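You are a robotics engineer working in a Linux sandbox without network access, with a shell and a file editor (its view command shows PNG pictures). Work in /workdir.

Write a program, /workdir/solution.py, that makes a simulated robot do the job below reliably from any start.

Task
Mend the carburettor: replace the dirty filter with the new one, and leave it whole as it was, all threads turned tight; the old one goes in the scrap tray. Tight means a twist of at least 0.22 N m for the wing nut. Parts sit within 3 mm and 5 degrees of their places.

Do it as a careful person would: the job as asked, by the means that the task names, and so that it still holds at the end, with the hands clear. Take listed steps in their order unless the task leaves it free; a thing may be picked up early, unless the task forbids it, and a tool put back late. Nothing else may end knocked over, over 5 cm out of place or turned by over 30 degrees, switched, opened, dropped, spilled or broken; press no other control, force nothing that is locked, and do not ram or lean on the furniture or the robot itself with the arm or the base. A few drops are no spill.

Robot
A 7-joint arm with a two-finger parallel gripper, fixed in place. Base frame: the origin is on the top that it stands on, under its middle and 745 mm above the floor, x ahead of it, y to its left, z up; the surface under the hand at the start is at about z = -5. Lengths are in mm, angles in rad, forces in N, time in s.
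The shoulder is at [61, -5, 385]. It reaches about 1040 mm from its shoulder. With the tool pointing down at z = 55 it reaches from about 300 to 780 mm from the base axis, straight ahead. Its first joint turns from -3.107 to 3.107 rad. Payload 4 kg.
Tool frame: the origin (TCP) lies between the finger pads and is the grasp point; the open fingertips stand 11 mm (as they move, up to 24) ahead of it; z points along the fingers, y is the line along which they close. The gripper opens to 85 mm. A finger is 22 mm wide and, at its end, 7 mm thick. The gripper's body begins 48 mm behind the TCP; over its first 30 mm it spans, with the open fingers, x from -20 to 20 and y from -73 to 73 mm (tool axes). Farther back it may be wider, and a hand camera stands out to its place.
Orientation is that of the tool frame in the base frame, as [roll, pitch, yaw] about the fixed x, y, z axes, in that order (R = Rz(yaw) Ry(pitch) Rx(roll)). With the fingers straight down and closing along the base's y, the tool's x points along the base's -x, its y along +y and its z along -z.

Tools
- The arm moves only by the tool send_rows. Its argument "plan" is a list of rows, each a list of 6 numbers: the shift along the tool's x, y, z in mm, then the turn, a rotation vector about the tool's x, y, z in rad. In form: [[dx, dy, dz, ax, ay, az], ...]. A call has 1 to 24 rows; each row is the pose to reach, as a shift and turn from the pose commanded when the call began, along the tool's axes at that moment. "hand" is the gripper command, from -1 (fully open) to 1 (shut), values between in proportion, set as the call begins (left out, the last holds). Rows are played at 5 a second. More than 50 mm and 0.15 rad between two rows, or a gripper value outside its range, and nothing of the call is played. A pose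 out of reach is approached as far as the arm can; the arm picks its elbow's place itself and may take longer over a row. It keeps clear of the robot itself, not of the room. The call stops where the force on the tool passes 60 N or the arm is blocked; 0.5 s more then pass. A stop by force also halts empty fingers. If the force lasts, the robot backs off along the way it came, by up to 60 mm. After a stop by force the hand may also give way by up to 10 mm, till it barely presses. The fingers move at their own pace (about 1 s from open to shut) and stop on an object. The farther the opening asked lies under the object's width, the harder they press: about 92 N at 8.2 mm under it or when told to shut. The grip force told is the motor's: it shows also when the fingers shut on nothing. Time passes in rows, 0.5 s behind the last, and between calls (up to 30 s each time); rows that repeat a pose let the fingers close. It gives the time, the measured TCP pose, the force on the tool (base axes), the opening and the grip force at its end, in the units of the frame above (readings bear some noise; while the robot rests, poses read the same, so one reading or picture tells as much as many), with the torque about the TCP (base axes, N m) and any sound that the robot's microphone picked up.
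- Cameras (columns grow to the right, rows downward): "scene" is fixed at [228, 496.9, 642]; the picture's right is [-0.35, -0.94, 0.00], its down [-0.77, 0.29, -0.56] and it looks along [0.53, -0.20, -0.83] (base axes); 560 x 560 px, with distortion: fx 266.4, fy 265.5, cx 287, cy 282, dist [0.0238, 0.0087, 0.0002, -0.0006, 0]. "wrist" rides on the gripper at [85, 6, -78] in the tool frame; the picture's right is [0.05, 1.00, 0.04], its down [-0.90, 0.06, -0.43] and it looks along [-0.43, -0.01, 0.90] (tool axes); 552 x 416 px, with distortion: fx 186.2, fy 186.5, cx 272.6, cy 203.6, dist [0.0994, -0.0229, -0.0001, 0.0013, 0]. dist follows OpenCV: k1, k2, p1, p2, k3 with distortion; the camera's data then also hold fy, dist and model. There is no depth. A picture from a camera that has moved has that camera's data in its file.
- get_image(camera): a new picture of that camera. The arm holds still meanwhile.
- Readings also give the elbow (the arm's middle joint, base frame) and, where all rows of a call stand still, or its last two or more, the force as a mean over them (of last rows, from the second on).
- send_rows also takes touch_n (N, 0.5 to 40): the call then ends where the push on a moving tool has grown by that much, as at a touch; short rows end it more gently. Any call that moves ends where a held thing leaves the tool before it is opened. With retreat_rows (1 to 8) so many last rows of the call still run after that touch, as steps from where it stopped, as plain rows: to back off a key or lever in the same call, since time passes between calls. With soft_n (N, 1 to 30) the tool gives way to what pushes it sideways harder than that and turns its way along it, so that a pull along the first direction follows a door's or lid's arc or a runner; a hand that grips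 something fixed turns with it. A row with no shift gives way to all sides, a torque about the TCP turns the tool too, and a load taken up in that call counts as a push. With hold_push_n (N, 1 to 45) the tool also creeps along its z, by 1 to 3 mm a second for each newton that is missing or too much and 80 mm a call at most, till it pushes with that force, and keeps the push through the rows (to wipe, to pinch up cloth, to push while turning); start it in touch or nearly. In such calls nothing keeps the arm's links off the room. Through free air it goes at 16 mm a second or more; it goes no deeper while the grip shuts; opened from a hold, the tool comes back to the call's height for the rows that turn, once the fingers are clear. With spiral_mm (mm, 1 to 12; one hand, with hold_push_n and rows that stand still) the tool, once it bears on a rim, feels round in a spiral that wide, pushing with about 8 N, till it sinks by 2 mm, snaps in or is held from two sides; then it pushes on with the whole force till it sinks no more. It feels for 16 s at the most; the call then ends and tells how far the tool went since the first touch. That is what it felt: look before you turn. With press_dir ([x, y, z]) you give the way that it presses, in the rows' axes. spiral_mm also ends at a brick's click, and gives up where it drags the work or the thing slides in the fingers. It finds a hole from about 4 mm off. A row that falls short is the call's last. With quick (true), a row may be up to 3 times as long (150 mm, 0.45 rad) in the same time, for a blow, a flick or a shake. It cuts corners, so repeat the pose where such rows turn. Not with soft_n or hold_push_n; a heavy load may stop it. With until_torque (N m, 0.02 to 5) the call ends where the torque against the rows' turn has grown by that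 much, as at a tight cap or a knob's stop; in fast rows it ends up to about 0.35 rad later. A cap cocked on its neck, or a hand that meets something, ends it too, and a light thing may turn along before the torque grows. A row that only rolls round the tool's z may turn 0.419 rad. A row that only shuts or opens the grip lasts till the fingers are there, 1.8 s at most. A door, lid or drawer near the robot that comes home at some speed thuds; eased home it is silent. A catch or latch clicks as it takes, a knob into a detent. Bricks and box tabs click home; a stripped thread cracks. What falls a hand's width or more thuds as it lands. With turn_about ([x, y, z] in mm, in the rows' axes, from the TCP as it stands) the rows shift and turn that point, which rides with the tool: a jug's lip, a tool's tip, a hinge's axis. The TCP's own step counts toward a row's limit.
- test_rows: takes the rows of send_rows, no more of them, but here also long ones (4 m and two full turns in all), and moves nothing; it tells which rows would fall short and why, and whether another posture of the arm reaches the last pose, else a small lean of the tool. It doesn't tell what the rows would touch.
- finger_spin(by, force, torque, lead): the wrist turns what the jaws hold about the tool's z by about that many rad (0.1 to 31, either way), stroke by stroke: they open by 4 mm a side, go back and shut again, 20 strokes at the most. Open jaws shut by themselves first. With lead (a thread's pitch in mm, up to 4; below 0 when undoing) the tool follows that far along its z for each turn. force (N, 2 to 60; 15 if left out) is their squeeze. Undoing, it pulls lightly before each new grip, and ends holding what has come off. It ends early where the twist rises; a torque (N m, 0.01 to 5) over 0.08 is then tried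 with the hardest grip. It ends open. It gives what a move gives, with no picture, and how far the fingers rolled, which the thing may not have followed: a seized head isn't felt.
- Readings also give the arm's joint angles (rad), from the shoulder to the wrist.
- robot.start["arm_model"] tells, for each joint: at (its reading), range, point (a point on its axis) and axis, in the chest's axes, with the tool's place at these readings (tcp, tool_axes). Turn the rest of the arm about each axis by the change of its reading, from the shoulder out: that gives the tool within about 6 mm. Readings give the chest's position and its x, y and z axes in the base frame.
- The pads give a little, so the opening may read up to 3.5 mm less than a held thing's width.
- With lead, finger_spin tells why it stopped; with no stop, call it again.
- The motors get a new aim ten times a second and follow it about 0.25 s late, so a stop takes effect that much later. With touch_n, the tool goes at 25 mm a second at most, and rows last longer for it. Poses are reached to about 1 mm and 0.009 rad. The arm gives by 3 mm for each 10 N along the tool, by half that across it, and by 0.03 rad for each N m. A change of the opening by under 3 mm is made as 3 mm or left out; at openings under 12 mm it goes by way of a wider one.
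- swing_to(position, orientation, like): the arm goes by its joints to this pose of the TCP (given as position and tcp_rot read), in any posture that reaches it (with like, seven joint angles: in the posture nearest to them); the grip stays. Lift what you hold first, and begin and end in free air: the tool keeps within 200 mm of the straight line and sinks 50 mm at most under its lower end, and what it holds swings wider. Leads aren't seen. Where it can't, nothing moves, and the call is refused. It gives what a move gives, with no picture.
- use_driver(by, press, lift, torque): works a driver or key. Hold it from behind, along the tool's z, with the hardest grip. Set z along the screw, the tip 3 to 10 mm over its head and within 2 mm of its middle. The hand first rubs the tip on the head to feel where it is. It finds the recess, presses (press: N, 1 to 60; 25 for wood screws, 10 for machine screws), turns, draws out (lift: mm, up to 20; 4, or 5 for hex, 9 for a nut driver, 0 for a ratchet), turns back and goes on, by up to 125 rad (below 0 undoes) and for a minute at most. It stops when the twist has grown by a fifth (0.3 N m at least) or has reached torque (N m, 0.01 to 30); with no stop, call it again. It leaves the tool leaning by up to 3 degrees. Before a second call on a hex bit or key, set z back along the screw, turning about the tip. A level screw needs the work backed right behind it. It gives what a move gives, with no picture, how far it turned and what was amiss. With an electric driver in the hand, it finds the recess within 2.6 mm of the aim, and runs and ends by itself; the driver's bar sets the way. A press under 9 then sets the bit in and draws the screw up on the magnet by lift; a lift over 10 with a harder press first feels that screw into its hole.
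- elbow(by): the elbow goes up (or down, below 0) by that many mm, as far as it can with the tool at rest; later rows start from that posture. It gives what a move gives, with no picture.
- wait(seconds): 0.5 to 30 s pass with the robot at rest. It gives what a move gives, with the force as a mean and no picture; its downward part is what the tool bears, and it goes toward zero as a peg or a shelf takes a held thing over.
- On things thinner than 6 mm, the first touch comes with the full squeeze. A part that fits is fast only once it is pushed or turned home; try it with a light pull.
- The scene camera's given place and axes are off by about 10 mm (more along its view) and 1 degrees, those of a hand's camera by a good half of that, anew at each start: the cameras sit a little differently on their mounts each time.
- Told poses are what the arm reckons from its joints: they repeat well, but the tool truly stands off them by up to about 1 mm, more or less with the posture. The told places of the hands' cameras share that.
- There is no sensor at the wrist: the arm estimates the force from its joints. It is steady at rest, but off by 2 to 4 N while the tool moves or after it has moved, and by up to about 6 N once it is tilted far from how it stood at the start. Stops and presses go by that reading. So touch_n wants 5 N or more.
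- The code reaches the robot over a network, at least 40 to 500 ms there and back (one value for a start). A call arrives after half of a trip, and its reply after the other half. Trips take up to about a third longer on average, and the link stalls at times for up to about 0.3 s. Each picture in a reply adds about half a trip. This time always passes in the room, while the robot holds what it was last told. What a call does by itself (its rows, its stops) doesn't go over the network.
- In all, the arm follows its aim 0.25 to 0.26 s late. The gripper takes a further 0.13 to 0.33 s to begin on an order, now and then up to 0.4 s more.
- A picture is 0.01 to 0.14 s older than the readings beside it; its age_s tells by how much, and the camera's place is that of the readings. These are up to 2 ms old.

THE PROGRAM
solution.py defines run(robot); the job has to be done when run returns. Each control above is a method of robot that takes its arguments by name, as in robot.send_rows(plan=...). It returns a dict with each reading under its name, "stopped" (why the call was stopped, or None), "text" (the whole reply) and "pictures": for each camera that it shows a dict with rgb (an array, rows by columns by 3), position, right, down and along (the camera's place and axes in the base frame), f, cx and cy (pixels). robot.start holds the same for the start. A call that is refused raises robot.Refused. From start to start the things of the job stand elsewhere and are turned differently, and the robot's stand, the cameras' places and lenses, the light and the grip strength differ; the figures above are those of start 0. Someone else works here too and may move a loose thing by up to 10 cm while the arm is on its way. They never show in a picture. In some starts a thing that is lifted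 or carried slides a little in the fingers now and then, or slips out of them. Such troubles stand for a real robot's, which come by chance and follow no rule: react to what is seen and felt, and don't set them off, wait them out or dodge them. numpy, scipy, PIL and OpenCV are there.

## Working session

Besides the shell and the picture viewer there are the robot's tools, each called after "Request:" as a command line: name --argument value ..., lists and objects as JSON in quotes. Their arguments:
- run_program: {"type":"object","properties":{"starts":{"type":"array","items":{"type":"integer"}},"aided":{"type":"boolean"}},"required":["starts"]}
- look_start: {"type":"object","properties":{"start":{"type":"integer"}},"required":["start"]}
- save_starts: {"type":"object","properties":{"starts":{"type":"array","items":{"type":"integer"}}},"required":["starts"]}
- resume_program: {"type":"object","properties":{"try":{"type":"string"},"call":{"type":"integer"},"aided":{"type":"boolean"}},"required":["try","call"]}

Start 0 reads:
time: 0.0
position: [486.2, 242.2, 372.6]
tcp_rot: [3.141, -0.002, 3.138]
ft_force: [0.2, 0.1, 0.0]
moment: [-0.03, 0.01, 0.0]
width: 85.3
grip_force: 0.1
joint angles: [0.241, 0.501, -0.45, 1.356, 0.216, 1.333, 2.447]
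elbow: [256.1, 42.1, 754.9]
chest position: [-0.0, -0.1, 384.8]
chest axes: [[1.0, -0.0003, 0.0], [0.0003, 1.0, 0.0], [0.0, 0.0, 1.0]]
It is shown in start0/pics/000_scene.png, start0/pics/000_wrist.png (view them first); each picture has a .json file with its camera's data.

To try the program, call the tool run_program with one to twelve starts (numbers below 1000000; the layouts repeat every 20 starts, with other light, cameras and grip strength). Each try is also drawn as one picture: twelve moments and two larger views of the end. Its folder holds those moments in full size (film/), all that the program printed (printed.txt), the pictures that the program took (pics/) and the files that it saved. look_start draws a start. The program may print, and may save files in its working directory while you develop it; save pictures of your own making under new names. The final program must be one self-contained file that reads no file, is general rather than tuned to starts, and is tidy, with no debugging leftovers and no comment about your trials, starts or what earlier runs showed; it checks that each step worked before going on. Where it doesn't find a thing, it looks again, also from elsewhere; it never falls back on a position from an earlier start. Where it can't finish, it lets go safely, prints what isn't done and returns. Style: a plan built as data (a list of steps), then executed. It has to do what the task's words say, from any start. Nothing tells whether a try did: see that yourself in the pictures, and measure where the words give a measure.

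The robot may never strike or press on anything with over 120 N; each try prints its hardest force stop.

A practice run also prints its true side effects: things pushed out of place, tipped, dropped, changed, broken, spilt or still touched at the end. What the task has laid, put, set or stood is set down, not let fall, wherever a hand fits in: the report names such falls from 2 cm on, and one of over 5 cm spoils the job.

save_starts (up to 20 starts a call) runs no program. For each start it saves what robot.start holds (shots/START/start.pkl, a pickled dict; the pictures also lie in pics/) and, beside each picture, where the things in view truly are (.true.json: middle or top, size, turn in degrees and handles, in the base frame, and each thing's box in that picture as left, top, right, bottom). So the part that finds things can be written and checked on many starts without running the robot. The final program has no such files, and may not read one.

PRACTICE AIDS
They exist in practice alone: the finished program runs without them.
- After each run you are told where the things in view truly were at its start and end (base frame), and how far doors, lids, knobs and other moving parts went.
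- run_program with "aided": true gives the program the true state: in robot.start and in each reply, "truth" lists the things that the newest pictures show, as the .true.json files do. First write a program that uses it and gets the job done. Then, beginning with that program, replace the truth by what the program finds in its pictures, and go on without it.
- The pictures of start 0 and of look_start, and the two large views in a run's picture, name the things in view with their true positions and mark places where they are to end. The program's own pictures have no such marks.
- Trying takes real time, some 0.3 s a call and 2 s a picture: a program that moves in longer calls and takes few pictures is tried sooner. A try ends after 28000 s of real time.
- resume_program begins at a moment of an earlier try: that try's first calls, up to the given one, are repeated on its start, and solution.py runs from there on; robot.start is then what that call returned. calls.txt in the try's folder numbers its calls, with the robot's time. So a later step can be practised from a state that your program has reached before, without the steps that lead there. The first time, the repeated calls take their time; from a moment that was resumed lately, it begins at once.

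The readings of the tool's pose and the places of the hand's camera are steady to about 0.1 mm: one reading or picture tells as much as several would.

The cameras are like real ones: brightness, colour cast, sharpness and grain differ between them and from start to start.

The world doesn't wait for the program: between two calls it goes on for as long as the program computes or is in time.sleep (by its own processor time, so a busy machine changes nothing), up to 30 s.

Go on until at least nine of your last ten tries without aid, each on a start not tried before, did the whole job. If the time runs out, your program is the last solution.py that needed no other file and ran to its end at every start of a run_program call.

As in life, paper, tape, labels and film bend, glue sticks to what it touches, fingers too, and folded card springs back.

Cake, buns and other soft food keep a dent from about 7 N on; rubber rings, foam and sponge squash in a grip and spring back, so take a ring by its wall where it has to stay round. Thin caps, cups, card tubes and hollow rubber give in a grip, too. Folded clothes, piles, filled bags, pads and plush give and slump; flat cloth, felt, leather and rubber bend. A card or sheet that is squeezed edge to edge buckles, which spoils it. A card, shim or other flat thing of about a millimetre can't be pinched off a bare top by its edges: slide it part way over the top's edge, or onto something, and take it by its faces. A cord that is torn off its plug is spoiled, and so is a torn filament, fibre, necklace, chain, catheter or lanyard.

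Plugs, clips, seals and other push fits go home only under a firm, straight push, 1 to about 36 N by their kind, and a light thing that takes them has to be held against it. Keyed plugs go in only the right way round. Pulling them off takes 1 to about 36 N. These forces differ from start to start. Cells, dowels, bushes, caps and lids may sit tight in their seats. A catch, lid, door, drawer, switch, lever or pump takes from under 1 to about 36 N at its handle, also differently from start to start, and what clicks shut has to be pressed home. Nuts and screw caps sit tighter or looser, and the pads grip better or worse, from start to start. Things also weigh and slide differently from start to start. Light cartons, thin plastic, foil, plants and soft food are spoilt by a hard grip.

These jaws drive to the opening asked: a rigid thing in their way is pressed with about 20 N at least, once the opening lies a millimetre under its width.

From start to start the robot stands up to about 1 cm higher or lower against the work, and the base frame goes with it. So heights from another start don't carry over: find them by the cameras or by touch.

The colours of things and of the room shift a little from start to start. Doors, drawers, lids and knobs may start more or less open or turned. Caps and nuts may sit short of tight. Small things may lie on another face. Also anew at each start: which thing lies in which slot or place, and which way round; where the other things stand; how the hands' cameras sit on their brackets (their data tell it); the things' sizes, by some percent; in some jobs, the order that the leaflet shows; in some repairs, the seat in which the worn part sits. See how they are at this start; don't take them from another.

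```bash
cd /workdir && ls -laR . | head -50 && cat start0/pics/*.json
```

```text
.:
total 16
drwxr-xr-x  4 agent agent 4096 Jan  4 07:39 .
drwxr-xr-x 22 root  root  4096 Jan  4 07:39 ..
drwxr-xr-x  2 agent agent 4096 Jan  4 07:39 pics
drwxr-xr-x  3 agent agent 4096 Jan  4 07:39 start0

./pics:
total 8
drwxr-xr-x 2 agent agent 4096 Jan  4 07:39 .
drwxr-xr-x 4 agent agent 4096 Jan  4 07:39 ..

./start0:
total 12
drwxr-xr-x 3 agent agent 4096 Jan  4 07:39 .
drwxr-xr-x 4 agent agent 4096 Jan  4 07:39 ..
drwxr-xr-x 2 agent agent 4096 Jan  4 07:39 pics

./start0/pics:
total 908
drwxr-xr-x 2 agent agent   4096 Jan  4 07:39 .
drwxr-xr-x 3 agent agent   4096 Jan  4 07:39 ..
-rw-r--r-- 1 agent agent    274 Jan  1  1970 000_scene.json
-rw-r--r-- 1 agent agent 531532 Jan  1  1970 000_scene.png
-rw-r--r-- 1 agent agent    275 Jan  1  1970 000_wrist.json
-rw-r--r-- 1 agent agent 379415 Jan  1  1970 000_wrist.png
{"position": [228.0, 496.9, 642.0], "right": [-0.3542, -0.9352, 0.0], "down": [-0.7717, 0.2923, -0.5648], "along": [0.5282, -0.2001, -0.8252], "f": 266.4, "cx": 287.0, "cy": 282.0, "fy": 265.5, "dist": [0.0238, 0.0087, 0.0002, -0.0006, 0], "model": "radial", "age_s": 0.067}{"position": [400.0, 248.6, 450.8], "right": [-0.045, 0.9983, -0.0355], "down": [0.9033, 0.0558, 0.4254], "along": [0.4267, -0.0128, -0.9043], "f": 186.2, "cx": 272.6, "cy": 203.6, "fy": 186.5, "dist": [0.0994, -0.0229, -0.0001, 0.0013, 0], "model": "radial", "age_s": 0.084}
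```

View /workdir/start0/pics/000_scene.png

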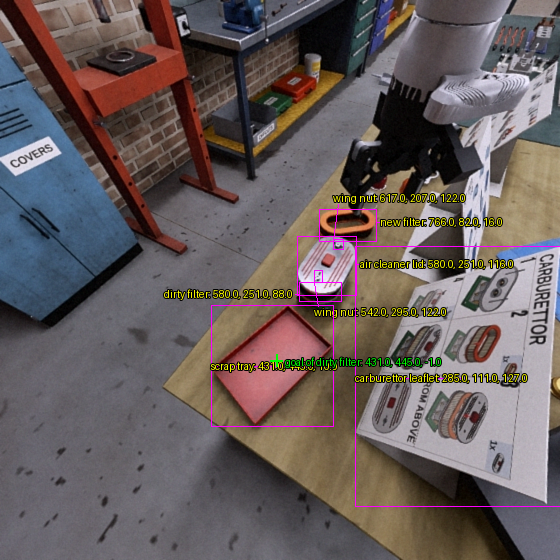

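View /workdir/start0/pics/000_wrist.png

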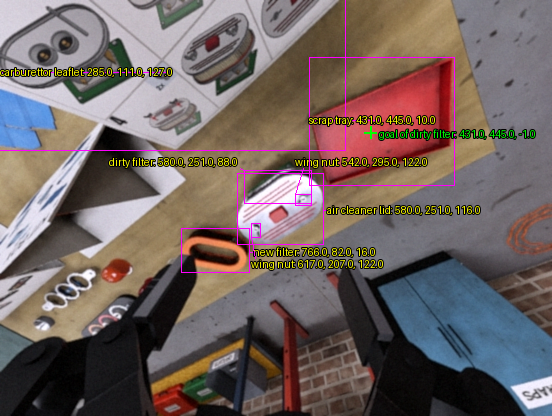

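Request:
save_starts --starts '[0,1,2,3,4,5,6,7,8,9,10,11,12,13,14,15,16,17,18,19]'

```text
shots/0: start.pkl, pics/000_scene.true.json, pics/000_wrist.true.json
shots/1: start.pkl, pics/000_scene.true.json, pics/000_wrist.true.json
shots/2: start.pkl, pics/000_scene.true.json, pics/000_wrist.true.json
shots/3: start.pkl, pics/000_scene.true.json, pics/000_wrist.true.json
shots/4: start.pkl, pics/000_scene.true.json, pics/000_wrist.true.json
shots/5: start.pkl, pics/000_scene.true.json, pics/000_wrist.true.json
shots/6: start.pkl, pics/000_scene.true.json, pics/000_wrist.true.json
shots/7: start.pkl, pics/000_scene.true.json, pics/000_wrist.true.json
shots/8: start.pkl, pics/000_scene.true.json, pics/000_wrist.true.json
shots/9: start.pkl, pics/000_scene.true.json, pics/000_wrist.true.json
shots/10: start.pkl, pics/000_scene.true.json, pics/000_wrist.true.json
shots/11: start.pkl, pics/000_scene.true.json, pics/000_wrist.true.json
shots/12: start.pkl, pics/000_scene.true.json, pics/000_wrist.true.json
shots/13: start.pkl, pics/000_scene.true.json, pics/000_wrist.true.json
shots/14: start.pkl, pics/000_scene.true.json, pics/000_wrist.true.json
shots/15: start.pkl, pics/000_scene.true.json, pics/000_wrist.true.json
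shots/16: start.pkl, pics/000_scene.true.json, pics/000_wrist.true.json
shots/17: start.pkl, pics/000_scene.true.json, pics/000_wrist.true.json
shots/18: start.pkl, pics/000_scene.true.json, pics/000_wrist.true.json
shots/19: start.pkl, pics/000_scene.true.json, pics/000_wrist.true.json
```

```bash
cd /workdir && ls -R shots | head -30; cat shots/0/pics/*.true.json; nproc; free -g; python3 -c "import cv2, scipy, numpy; print(cv2.__version__, scipy.__version__, numpy.__version__)"; pip list 2>/dev/null
```

```text
shots:
0
1
10
11
12
13
14
15
16
17
18
19
2
3
4
5
6
7
8
9

shots/0:
pics
start.pkl

shots/0/pics:
000_scene.json
000_scene.png
000_scene.true.json
{"time_s": 0.0, "things": [{"name": "new filter", "centre": [766.0, 82.0, 16.0], "size": [180.0, 103.0, 43.0], "yaw": -100.0, "tilt": 0, "foot_top_z": [-5.0, 38.0], "box": [319, 209, 376, 241]}, {"name": "air cleaner lid", "centre": [580.0, 251.0, 116.0], "size": [190.0, 113.0, 24.0], "yaw": 130.0, "tilt": 0, "foot_top_z": [104.0, 129.0], "box": [297, 236, 356, 295]}, {"name": "wing nut", "centre": [617.0, 207.0, 122.0], "size": [32.0, 13.0, 17.0], "yaw": 25.0, "tilt": 0, "foot_top_z": [114.0, 131.0], "box": [333, 239, 343, 249]}, {"name": "wing nut", "centre": [542.0, 295.0, 122.0], "size": [32.0, 13.0, 17.0], "yaw": 130.0, "tilt": 0, "foot_top_z": [113.0, 130.0], "box": [314, 270, 322, 282]}, {"name": "dirty filter", "centre": [580.0, 251.0, 88.0], "size": [180.0, 103.0, 43.0], "yaw": 130.0, "tilt": 0, "foot_top_z": [66.0, 109.0], "box": [299, 282, 341, 301]}, {"name": "scrap tray", "top": [431.0, 445.0, -1.0], "size": [228.0, 143.0], "yaw": 113.0}, {"name": "carburettor leaflet", "centre": [285.0, 111.0, 127.0], "size": [420.0, 193.0, 265.0], "yaw": 128.0, "tilt": 0, "foot_top_z": [-5.0, 260.0], "box": [355, 246,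 568, 506]}, {"name": "scrap tray", "centre": [431.0, 445.0, 10.0], "size": [237.0, 153.0, 32.0], "yaw": 113.0, "tilt": 0, "foot_top_z": [-5.0, 26.0], "box": [211, 305, 333, 426]}]}{"time_s": 0.0, "things": [{"name": "new filter", "centre": [766.0, 82.0, 16.0], "size": [180.0, 103.0, 43.0], "yaw": -100.0, "tilt": 0, "foot_top_z": [-5.0, 38.0], "box": [181, 228, 249, 272]}, {"name": "air cleaner lid", "centre": [580.0, 251.0, 116.0], "size": [190.0, 113.0, 24.0], "yaw": 130.0, "tilt": 0, "foot_top_z": [104.0, 129.0], "box": [237, 173, 323, 244]}, {"name": "wing nut", "centre": [617.0, 207.0, 122.0], "size": [32.0, 13.0, 17.0], "yaw": 25.0, "tilt": 0, "foot_top_z": [114.0, 131.0], "box": [251, 223, 260, 237]}, {"name": "wing nut", "centre": [542.0, 295.0, 122.0], "size": [32.0, 13.0, 17.0], "yaw": 130.0, "tilt": 0, "foot_top_z": [113.0, 130.0], "box": [295, 194, 311, 205]}, {"name": "dirty filter", "centre": [580.0, 251.0, 88.0], "size": [180.0, 103.0, 43.0], "yaw": 130.0, "tilt": 0, "foot_top_z": [66.0, 109.0], "box": [244, 170, 311, 203]}, {"name": "scrap tray", "top": [431.0, 445.0, -1.0], "size": [228.0, 143.0], "yaw": 113.0}, {"name": "carburettor leaflet", "centre": [285.0, 111.0, 127.0], "size": [420.0, 193.0, 265.0], "yaw": 128.0, "tilt": 0, "foot_top_z": [-5.0, 260.0], "box": [-14, -11, 345, 150]}, {"name": "scrap tray", "centre": [431.0, 445.0, 10.0], "size": [237.0, 153.0, 32.0], "yaw": 113.0, "tilt": 0, "foot_top_z": [-5.0, 26.0], "box": [309, 57, 454, 185]}]}2
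               total        used        free      shared  buff/cache   available
Mem:               3           0           3           0           0           3
Swap:              0           0           0
4.12.0 1.16.1 2.3.5
```

```bash
cd /workdir && cat > /tmp/a.py <<'E'
import json,pickle,numpy as np
from PIL import Image
for s in range(20):
    d=pickle.load(open(f'shots/{s}/start.pkl','rb'))
    print('==',s,d['position'],d['tcp_rot'], 'scene',d['pictures']['scene']['position'],d['pictures']['scene']['along'])
    seen=[]
    for c in ('scene','wrist'):
        for t in json.load(open(f'shots/{s}/pics/000_{c}.true.json'))['things']:
            t.pop('box',None)
            if t not in seen: seen.append(t)
    for t in seen:
        if 'top' in t: continue
        print('  ',t['name'],t.get('centre'),t['size'],t['yaw'],t.get('tilt'),t.get('foot_top_z'))
d=pickle.load(open(f'shots/0/start.pkl','rb'))
for k,v in d.items():
    if k!='pictures': print(k,v)
print({k:v for k,v in d['pictures']['wrist'].items() if k!='rgb'})
for c in ('scene','wrist'):
  for h in range(4):
    ims=[Image.open(f'shots/{s}/pics/000_{c}.png') for s in range(h*6,min(20,h*6+6))]
    w,hh=ims[0].size
    M=Image.new('RGB',(w*3,hh*2))
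    for i,im in enumerate(ims): M.paste(im,((i%3)*w,(i//3)*hh))
    M.save(f'/tmp/m_{c}{h}.png')
E
python3 /tmp/a.py; python3 -c "import torch" ; python3 -c "import sklearn"; python3 -c "import matplotlib"; which gcc g++ cc
```

```text
== 0 [486.2, 242.2, 372.6] [3.141, -0.002, 3.138] scene [228.  496.9 642. ] [ 0.5282 -0.2001 -0.8252]
   new filter [766.0, 82.0, 16.0] [180.0, 103.0, 43.0] -100.0 0 [-5.0, 38.0]
   air cleaner lid [580.0, 251.0, 116.0] [190.0, 113.0, 24.0] 130.0 0 [104.0, 129.0]
   wing nut [617.0, 207.0, 122.0] [32.0, 13.0, 17.0] 25.0 0 [114.0, 131.0]
   wing nut [542.0, 295.0, 122.0] [32.0, 13.0, 17.0] 130.0 0 [113.0, 130.0]
   dirty filter [580.0, 251.0, 88.0] [180.0, 103.0, 43.0] 130.0 0 [66.0, 109.0]
   carburettor leaflet [285.0, 111.0, 127.0] [420.0, 193.0, 265.0] 128.0 0 [-5.0, 260.0]
   scrap tray [431.0, 445.0, 10.0] [237.0, 153.0, 32.0] 113.0 0 [-5.0, 26.0]
== 1 [523.2, -147.1, 307.8] [-3.141, 0.0, -3.141] scene [ 58.6 641.7 643.4] [ 0.5744 -0.5529 -0.6036]
   new filter [526.0, -394.0, 15.0] [178.0, 102.0, 43.0] -121.0 0 [-6.0, 37.0]
   air cleaner lid [585.0, -231.0, 114.0] [187.0, 111.0, 24.0] 92.0 0 [102.0, 126.0]
   wing nut [587.0, -288.0, 120.0] [31.0, 13.0, 17.0] 92.0 0 [111.0, 128.0]
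   wing nut [582.0, -174.0, 121.0] [31.0, 13.0, 17.0] -126.0 0 [112.0, 129.0]
   dirty filter [585.0, -231.0, 86.0] [178.0, 102.0, 43.0] 92.0 0 [64.0, 107.0]
   carburettor leaflet [273.0, -138.0, 127.0] [420.0, 193.0, 265.0] 90.0 0 [-6.0, 259.0]
   scrap tray [576.0, 35.0, 10.0] [239.0, 154.0, 32.0] 96.0 0 [-6.0, 27.0]
== 2 [536.3, -34.4, 325.2] [3.142, 0.0, 3.141] scene [ 55.6 641.4 640.9] [ 0.3731 -0.5688 -0.7329]
   new filter [767.0, 74.0, 13.0] [182.0, 104.0, 44.0] 18.0 0 [-9.0, 35.0]
   air cleaner lid [616.0, 224.0, 114.0] [191.0, 114.0, 24.0] 132.0 0 [102.0, 126.0]
   wing nut [655.0, 180.0, 119.0] [32.0, 14.0, 17.0] 132.0 0 [111.0, 128.0]
   wing nut [577.0, 267.0, 121.0] [32.0, 14.0, 17.0] -129.0 0 [112.0, 129.0]
   dirty filter [616.0, 224.0, 85.0] [182.0, 104.0, 44.0] 132.0 0 [63.0, 107.0]
   kit box leaflet [673.0, -234.0, 124.0] [420.0, 193.0, 265.0] -48.0 0 [-9.0, 256.0]
   hub bearing [333.0, -107.0, 2.0] [52.0, 52.0, 23.0] -18.0 0 [-9.0, 14.0]
   carburettor leaflet [298.0, 178.0, 124.0] [420.0, 193.0, 265.0] 133.0 0 [-9.0, 256.0]
   dust cap [250.0, -102.0, 2.0] [49.0, 49.0, 22.0] -54.0 0 [-9.0, 13.0]Traceback (most recent call last):
  File "/tmp/a.py", line 13, in <module>
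    print('  ',t['name'],t.get('centre'),t['size'],t['yaw'],t.get('tilt'),t.get('foot_top_z'))
                                         ~^^^^^^^^
KeyError: 'size'
Traceback (most recent call last):
  File "<string>", line 1, in <module>
    import torch
ModuleNotFoundError: No module named 'torch'
Traceback (most recent call last):
  File "<string>", line 1, in <module>
    import sklearn
ModuleNotFoundError: No module named 'sklearn'
Traceback (most recent call last):
  File "<string>", line 1, in <module>
    import matplotlib
ModuleNotFoundError: No module named 'matplotlib'
which: no gcc in (/usr/local/sbin:/usr/local/bin:/usr/sbin:/usr/bin:/sbin:/bin)
which: no g++ in (/usr/local/sbin:/usr/local/bin:/usr/sbin:/usr/bin:/sbin:/bin)
which: no cc in (/usr/local/sbin:/usr/local/bin:/usr/sbin:/usr/bin:/sbin:/bin)
```

View /tmp/m_scene0.png

```text
The path /tmp/m_scene0.png does not exist. Please provide a valid path.
```

View /tmp/m_wrist0.png

```text
The path /tmp/m_wrist0.png does not exist. Please provide a valid path.
```

```bash
cd /workdir && sed -i "s/t\['size'\],t\['yaw'\]/t.get('size'),t.get('yaw')/" /tmp/a.py && python3 /tmp/a.py | sed 's/\.0\b//g'
```

```text
== 0 [486.2, 242.2, 372.6] [3.141, -0.002, 3.138] scene [228.  496.9 642. ] [ 0.5282 -0.2001 -0.8252]
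   new filter [766, 82, 16] [180, 103, 43] -100 0 [-5, 38]
   air cleaner lid [580, 251, 116] [190, 113, 24] 130 0 [104, 129]
   wing nut [617, 207, 122] [32, 13, 17] 25 0 [114, 131]
   wing nut [542, 295, 122] [32, 13, 17] 130 0 [113, 130]
   dirty filter [580, 251, 88] [180, 103, 43] 130 0 [66, 109]
   carburettor leaflet [285, 111, 127] [420, 193, 265] 128 0 [-5, 260]
   scrap tray [431, 445, 10] [237, 153, 32] 113 0 [-5, 26]
== 1 [523.2, -147.1, 307.8] [-3.141, 0, -3.141] scene [ 58.6 641.7 643.4] [ 0.5744 -0.5529 -0.6036]
   new filter [526, -394, 15] [178, 102, 43] -121 0 [-6, 37]
   air cleaner lid [585, -231, 114] [187, 111, 24] 92 0 [102, 126]
   wing nut [587, -288, 120] [31, 13, 17] 92 0 [111, 128]
   wing nut [582, -174, 121] [31, 13, 17] -126 0 [112, 129]
   dirty filter [585, -231, 86] [178, 102, 43] 92 0 [64, 107]
   carburettor leaflet [273, -138, 127] [420, 193, 265] 90 0 [-6, 259]
   scrap tray [576, 35, 10] [239, 154, 32] 96 0 [-6, 27]
== 2 [536.3, -34.4, 325.2] [3.142, 0, 3.141] scene [ 55.6 641.4 640.9] [ 0.3731 -0.5688 -0.7329]
   new filter [767, 74, 13] [182, 104, 44] 18 0 [-9, 35]
   air cleaner lid [616, 224, 114] [191, 114, 24] 132 0 [102, 126]
   wing nut [655, 180, 119] [32, 14, 17] 132 0 [111, 128]
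   wing nut [577, 267, 121] [32, 14, 17] -129 0 [112, 129]
   dirty filter [616, 224, 85] [182, 104, 44] 132 0 [63, 107]
   kit box leaflet [673, -234, 124] [420, 193, 265] -48 0 [-9, 256]
   hub bearing [333, -107, 2] [52, 52, 23] -18 0 [-9, 14]
   carburettor leaflet [298, 178, 124] [420, 193, 265] 133 0 [-9, 256]
   dust cap [250, -102, 2] [49, 49, 22] -54 0 [-9, 13]
   blue kit box left front ear [431, -310, -7] None None None None
== 3 [498.4, -216.3, 337.1] [-3.141, 0.002, 3.14] scene [229.2 491.2 636. ] [ 0.6102 -0.5848 -0.5345]
   new filter [585, -377, 13] [175, 100, 42] -68 0 [-8, 34]
   air cleaner lid [590, -204, 110] [184, 109, 23] 96 0 [99, 122]
   wing nut [595, -260, 116] [31, 13, 17] -111 0 [107, 124]
   wing nut [584, -148, 116] [31, 13, 17] 96 0 [107, 124]
   dirty filter [590, -204, 82] [175, 100, 42] 96 0 [61, 103]
   carburettor leaflet [264, -92, 125] [420, 193, 265] 92 0 [-8, 257]
   scrap tray [560, 54, 6] [248, 156, 28] 105 0 [-8, 20]
== 4 [226.8, -400.2, 328.8] [3.142, 0, -3.138] scene [404.7 637.7 802. ] [ 0.3146 -0.8149 -0.4867]
   new filter [663, -486, 12] [179, 102, 43] 125 0 [-10, 33]
   air cleaner lid [627, -282, 111] [188, 112, 24] 86 0 [99, 123]
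   wing nut [623, -339, 117] [32, 13, 17] -171 0 [108, 125]
   wing nut [632, -224, 118] [32, 13, 17] 52 0 [110, 127]
   dirty filter [627, -282, 83] [179, 102, 43] 86 0 [61, 104]
   blue kit box inner wall [157, -435, -8] None None None None
   blue kit box wall top [141, -457, -8] None None None None
   hub bearing [94, -335, 1] [53, 53, 21] -83 0 [-10, 11]
   blue kit box front wall [124, -479, -8] None None None None
   kit box leaflet [338, -641, 123] [420, 193, 265] -94 0 [-10, 256]
   blue kit box left front ear [212, -546, -8] None None None None
   dust cap [139, -241, 1] [49, 49, 22] -85 0 [-10, 12]
   blue kit box right front ear [36, -410, -8] None None None None
   carburettor leaflet [375, -142, 123] [420, 193, 265] 97 0 [-10, 256]
   axle nut [1, -351, -1] [42, 42, 18] -35 0 [-10, 8]
== 5 [300.5, -384.5, 406.3] [3.142, 0, 3.14] scene [ 399.3 -493.6  644.4] [-0.0449  0.4249 -0.9041]
   new filter [616, -438, 17] [186, 106, 45] -16 0 [-6, 39]
   air cleaner lid [570, -283, 120] [196, 116, 25] 89 0 [108, 133]
   wing nut [568, -342, 127] [33, 14, 18] 179 0 [118, 136]
   wing nut [571, -223, 126] [33, 14, 18] 89 0 [117, 135]
   dirty filter [570, -283, 90] [186, 106, 45] 89 0 [68, 113]
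   carburettor leaflet [347, -190, 127] [420, 193, 265] 80 0 [-6, 260]
   kit box leaflet [299, -656, 127] [420, 193, 265] -91 0 [-6, 260]
== 6 [44.6, -457.3, 397.3] [3.14, -0.002, -3.142] scene [ 395.5 -504.1  807. ] [-0.2731 -0.2471 -0.9297]
   new filter [159, -776, 20] [187, 107, 45] -53 0 [-2, 43]
   air cleaner lid [271, -634, 124] [197, 117, 25] 44 0 [112, 137]
   wing nut [228, -676, 130] [33, 14, 18] 44 0 [121, 139]
   wing nut [315, -593, 131] [33, 14, 18] 79 0 [122, 140]
   dirty filter [271, -634, 94] [187, 107, 45] 44 0 [72, 117]
   carburettor leaflet [210, -395, 131] [420, 193, 265] 35 0 [-2, 263]
   hub bearing [-81, -381, 10] [54, 54, 23] -80 0 [-2, 21]
   dust cap [-77, -285, 9] [49, 49, 22] -86 0 [-2, 20]
== 7 [459.7, 1.4, 394.1] [-3.14, 0, 3.14] scene [ 399.5 -493.   796.3] [-0.0351  0.4629 -0.8857]
   new filter [569, -423, 13] [178, 102, 43] -44 0 [-9, 34]
   air cleaner lid [568, -175, 112] [187, 111, 24] 95 0 [100, 123]
   wing nut [573, -232, 117] [31, 13, 17] 95 0 [108, 125]
   wing nut [562, -118, 117] [31, 13, 17] 95 0 [108, 125]
   dirty filter [568, -175, 83] [178, 102, 43] 95 0 [62, 104]
   carburettor leaflet [276, -73, 124] [420, 193, 265] 108 0 [-9, 257]
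   scrap tray [560, 59, 7] [230, 149, 31] 91 0 [-9, 22]
== 8 [537.5, 78.7, 337.5] [3.141, 0, -3.141] scene [227.8 493.3 649.3] [ 0.5179 -0.4398 -0.7337]
   new filter [702, -229, 21] [182, 104, 44] -155 0 [-1, 43]
   air cleaner lid [621, -86, 122] [192, 114, 24] 95 0 [110, 135]
   wing nut [626, -144, 129] [32, 14, 18] 60 0 [120, 137]
   wing nut [616, -27, 128] [32, 14, 18] 6 0 [120, 137]
   dirty filter [621, -86, 93] [182, 104, 44] 95 0 [71, 115]
   scrap tray [611, 149, 15] [238, 151, 32] 99 0 [-1, 32]
   carburettor leaflet [310, -43, 132] [420, 193, 265] 97 0 [-1, 265]
== 9 [542.1, -41.9, 339.5] [-3.14, 0.002, -3.142] scene [221.  638.6 643.8] [ 0.066  -0.755  -0.6524]
   new filter [588, -425, 15] [182, 104, 44] 102 0 [-7, 36]
   air cleaner lid [571, -178, 116] [191, 114, 24] 93 0 [104, 128]
   wing nut [573, -236, 123] [32, 14, 17] 174 0 [114, 132]
   wing nut [568, -120, 121] [32, 14, 17] -148 0 [113, 130]
   dirty filter [571, -178, 87] [182, 104, 44] 92 0 [65, 108]
   scrap tray [559, 60, 9] [251, 172, 32] 101 0 [-7, 25]
   carburettor leaflet [290, -108, 125] [420, 193, 265] 95 0 [-7, 258]
== 10 [459.9, 11.1, 370] [-3.141, 0.002, 3.14] scene [ 62.3 642.7 654. ] [ 0.8154 -0.4811 -0.3219]
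   new filter [671, -323, 19] [184, 106, 44] -76 0 [-4, 41]
   air cleaner lid [646, -132, 121] [194, 115, 25] 92 0 [109, 133]
   wing nut [648, -191, 127] [33, 14, 18] -83 0 [118, 136]
   wing nut [644, -73, 126] [33, 14, 18] 92 0 [118, 135]
   dirty filter [646, -132, 91] [184, 106, 44] 92 0 [69, 114]
   carburettor leaflet [337, -70, 129] [420, 193, 265] 88 0 [-4, 262]
   scrap tray [656, 137, 11] [239, 172, 28] 91 0 [-4, 25]
== 11 [489.7, 234.6, 415.7] [3.141, 0, 3.142] scene [ 407.  -492.3  649.3] [ 0.4673  0.5078 -0.7237]
   new filter [534, -343, 19] [187, 107, 45] 90 0 [-4, 41]
   air cleaner lid [516, -155, 122] [196, 117, 25] 96 0 [110, 135]
   wing nut [522, -215, 129] [33, 14, 18] -126 0 [120, 138]
   wing nut [509, -96, 128] [33, 14, 18] 96 0 [119, 137]
   dirty filter [516, -155, 93] [187, 107, 45] 96 0 [70, 115]
   scrap tray [519, 76, 10] [244, 169, 28] 99 0 [-4, 25]
== 12 [415.8, -238.1, 411.3] [-3.142, 0.002, -3.142] scene [402.2 488.3 642.4] [ 0.144  -0.7714 -0.6198]
   new filter [658, -344, 12] [183, 105, 44] -52 0 [-10, 34]
   air cleaner lid [597, -111, 114] [192, 114, 24] 94 0 [102, 126]
   wing nut [601, -169, 119] [32, 14, 18] 94 0 [110, 128]
   wing nut [593, -52, 119] [32, 14, 18] 94 0 [110, 128]
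   dirty filter [597, -111, 84] [183, 105, 44] 94 0 [62, 106]
   kit box leaflet [365, -509, 123] [420, 193, 265] -86 0 [-10, 255]
   carburettor leaflet [308, 29, 123] [420, 193, 265] 90 0 [-10, 255]
== 13 [478.3, 20.3, 359.4] [-3.141, 0, -3.141] scene [ 58.9 639.4 650.1] [ 0.5858 -0.6989 -0.4103]
   new filter [672, -444, 16] [184, 105, 44] 57 0 [-6, 38]
   air cleaner lid [642, -209, 118] [194, 115, 25] 96 0 [106, 131]
   wing nut [648, -268, 125] [33, 14, 18] 143 0 [116, 134]
   wing nut [636, -150, 125] [33, 14, 18] -140 0 [116, 134]
   dirty filter [642, -209, 89] [184, 105, 44] 96 0 [67, 111]
   carburettor leaflet [385, -103, 126] [420, 193, 265] 106 0 [-6, 259]
   scrap tray [638, 33, 8] [259, 164, 28] 110 0 [-6, 22]
== 14 [517.9, 165.2, 353.8] [-3.141, 0, 3.141] scene [ 405.2 -492.1  641.7] [ 0.3459  0.5238 -0.7785]
   new filter [558, -402, 15] [181, 104, 44] 11 0 [-7, 37]
   air cleaner lid [579, -135, 116] [191, 113, 24] 95 0 [103, 128]
   wing nut [583, -193, 121] [32, 14, 17] 95 0 [112, 130]
   wing nut [574, -78, 122] [32, 14, 17] 171 0 [113, 131]
   dirty filter [579, -135, 86] [181, 104, 44] 95 0 [65, 108]
   carburettor leaflet [369, -5, 126] [420, 193, 265] 103 0 [-7, 258]
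   scrap tray [551, 121, 7] [253, 157, 29] 96 0 [-7, 22]
== 15 [338.7, -357.3, 380.8] [3.142, 0, 3.141] scene [ 400.4 -495.9  646.4] [ 0.0241  0.2702 -0.9625]
   new filter [582, -474, 21] [184, 105, 44] -87 0 [-1, 43]
   air cleaner lid [588, -265, 123] [193, 115, 25] 94 0 [111, 135]
   wing nut [592, -324, 128] [32, 14, 18] 94 0 [120, 137]
   wing nut [584, -207, 130] [32, 14, 18] 122 0 [121, 138]
   dirty filter [588, -265, 94] [184, 105, 44] 94 0 [71, 116]
   carburettor leaflet [303, -179, 131] [420, 193, 265] 85 0 [-1, 264]
   kit box leaflet [353, -662, 131] [420, 193, 265] -86 0 [-1, 264]
   dust cap [114, -301, 10] [49, 49, 22] -94 0 [-1, 21]
   blue kit box inner wall [169, -499, 0] None None None None
   hub bearing [96, -419, 10] [52, 52, 22] -99 0 [-1, 21]
== 16 [442, 301.9, 317] [3.14, 0.002, -3.142] scene [220.9 641.7 799.5] [ 0.0637 -0.5562 -0.8286]
   new filter [740, 185, 16] [177, 101, 43] -132 0 [-6, 37]
   air cleaner lid [552, 342, 114] [186, 110, 24] 136 0 [102, 126]
   wing nut [593, 302, 121] [31, 13, 17] 80 0 [112, 129]
   wing nut [512, 381, 119] [31, 13, 17] 136 0 [111, 128]
   dirty filter [552, 342, 86] [177, 101, 43] 136 0 [64, 107]
   carburettor leaflet [277, 287, 127] [420, 193, 265] 125 0 [-6, 260]
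   scrap tray [384, 520, 9] [233, 169, 30] 140 0 [-6, 25]
== 17 [434, 155.2, 310.3] [3.141, 0, -3.142] scene [ 224.8 -642.4  805.9] [ 0.3164  0.5064 -0.8021]
   new filter [556, -499, 18] [183, 105, 44] -14 0 [-4, 40]
   air cleaner lid [539, -202, 120] [193, 114, 24] 93 0 [108, 132]
   wing nut [542, -260, 126] [32, 14, 18] 93 0 [117, 134]
   wing nut [537, -143, 127] [32, 14, 18] -158 0 [118, 136]
   dirty filter [539, -202, 91] [183, 105, 44] 93 0 [69, 113]
   carburettor leaflet [251, -31, 129] [420, 193, 265] 87 0 [-4, 262]
   scrap tray [558, 39, 12] [231, 159, 32] 75 0 [-4, 29]
== 18 [343.2, -306, 390.7] [-3.141, 0.002, 3.14] scene [ 401.9 -493.5  638.7] [ 0.1268  0.4353 -0.8913]
   new filter [528, -386, 17] [183, 105, 44] 135 0 [-5, 39]
   air cleaner lid [553, -171, 118] [192, 114, 24] 90 0 [106, 131]
   wing nut [554, -229, 124] [32, 14, 18] 90 0 [115, 133]
   wing nut [553, -112, 124] [32, 14, 18] 90 0 [115, 133]
   dirty filter [553, -171, 89] [183, 105, 44] 90 0 [67, 111]
   carburettor leaflet [292, -69, 127] [420, 193, 265] 84 0 [-5, 260]
   kit box leaflet [293, -551, 127] [420, 193, 265] -90 0 [-5, 260]
== 19 [446.4, -310, 309.8] [3.142, 0, -3.141] scene [227.9 491.2 801.1] [ 0.5274 -0.5855 -0.6157]
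   new filter [672, -399, 14] [177, 101, 43] -46 0 [-8, 35]
   air cleaner lid [602, -233, 112] [186, 111, 24] 96 0 [100, 124]
   wing nut [608, -289, 117] [31, 13, 17] 96 0 [109, 126]
   wing nut [595, -176, 117] [31, 13, 17] 96 0 [109, 126]
   dirty filter [602, -233, 84] [177, 101, 43] 96 0 [63, 105]
   carburettor leaflet [295, -158, 125] [420, 193, 265] 93 0 [-8, 258]
   kit box leaflet [385, -640, 125] [420, 193, 265] -84 0 [-8, 258]
   hub bearing [154, -347, 4] [50, 50, 23] -96 0 [-8, 15]
stopped None
text time: 0
position: [486.2, 242.2, 372.6]
tcp_rot: [3.141, -0.002, 3.138]
ft_force: [0.2, 0.1, 0]
moment: [-0.03, 0.01, 0]
width: 85.3
grip_force: 0.1
joint angles: [0.241, 0.501, -0.45, 1.356, 0.216, 1.333, 2.447]
elbow: [256.1, 42.1, 754.9]
chest position: [-0, -0.1, 384.8]
chest axes: [[1, -0.0003, 0], [0.0003, 1, 0], [0, 0, 1]]
time 0
position [486.2, 242.2, 372.6]
tcp_rot [3.141, -0.002, 3.138]
ft_force [0.2, 0.1, 0]
moment [-0.03, 0.01, 0]
width 85.3
grip_force 0.1
joint angles [0.241, 0.501, -0.45, 1.356, 0.216, 1.333, 2.447]
elbow [256.1, 42.1, 754.9]
chest position [-0, -0.1, 384.8]
chest axes [[1, -0.0003, 0], [0.0003, 1, 0], [0, 0, 1]]
arm_model {'at': [0.24051, 0.50178, -0.44977, 1.3563, 0.21572, 1.33256, 2.44643], 'range': [[-3.05433, 3.05433], [-2.19911, 2.19911], [-3.05433, 3.05433], [0.03491, 2.53073], [-3.05433, 3.05433], [-2.04204, 2.04204], [-3.05433, 3.05433]], 'point': [[60, 0, -128.3], [61.3, -5.2, 0], [161.1, 12.7, 184.5], [255.6, 41.8, 370.3], [407.7, 176.1, 322.3], [486.8, 242, 297.2], [486.4, 242.2, 129.8]], 'axis': [[0, 0, 1], [-0.2381, 0.9712, 0], [-0.4671, -0.1145, -0.8768], [-0.5847, 0.7839, 0.2091], [-0.7475, -0.6207, 0.2366], [-0.6386, 0.7696, 0.0012], [0.0013, -0.0005, 1]], 'slides': [False, False, False, False, False, False, False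], 'tcp': [486.2, 242.3, -12.3], 'tool_axes': [[-1, 0.0025, 0.0013], [0.0025, 1, 0.0005], [-0.0013, 0.0005, -1]]}
{'position': array([400. , 248.6, 450.8]), 'right': array([-0.045 ,  0.9983, -0.0355]), 'down': array([0.9033, 0.0558, 0.4254]), 'along': array([ 0.4267, -0.0128, -0.9043]), 'f': 186.2, 'cx': 272.6, 'cy': 203.6, 'fy': 186.5, 'dist': array([ 0.0994, -0.0229, -0.0001,  0.0013,  0.    ]), 'model': 'radial', 'age_s': 0.084}
```

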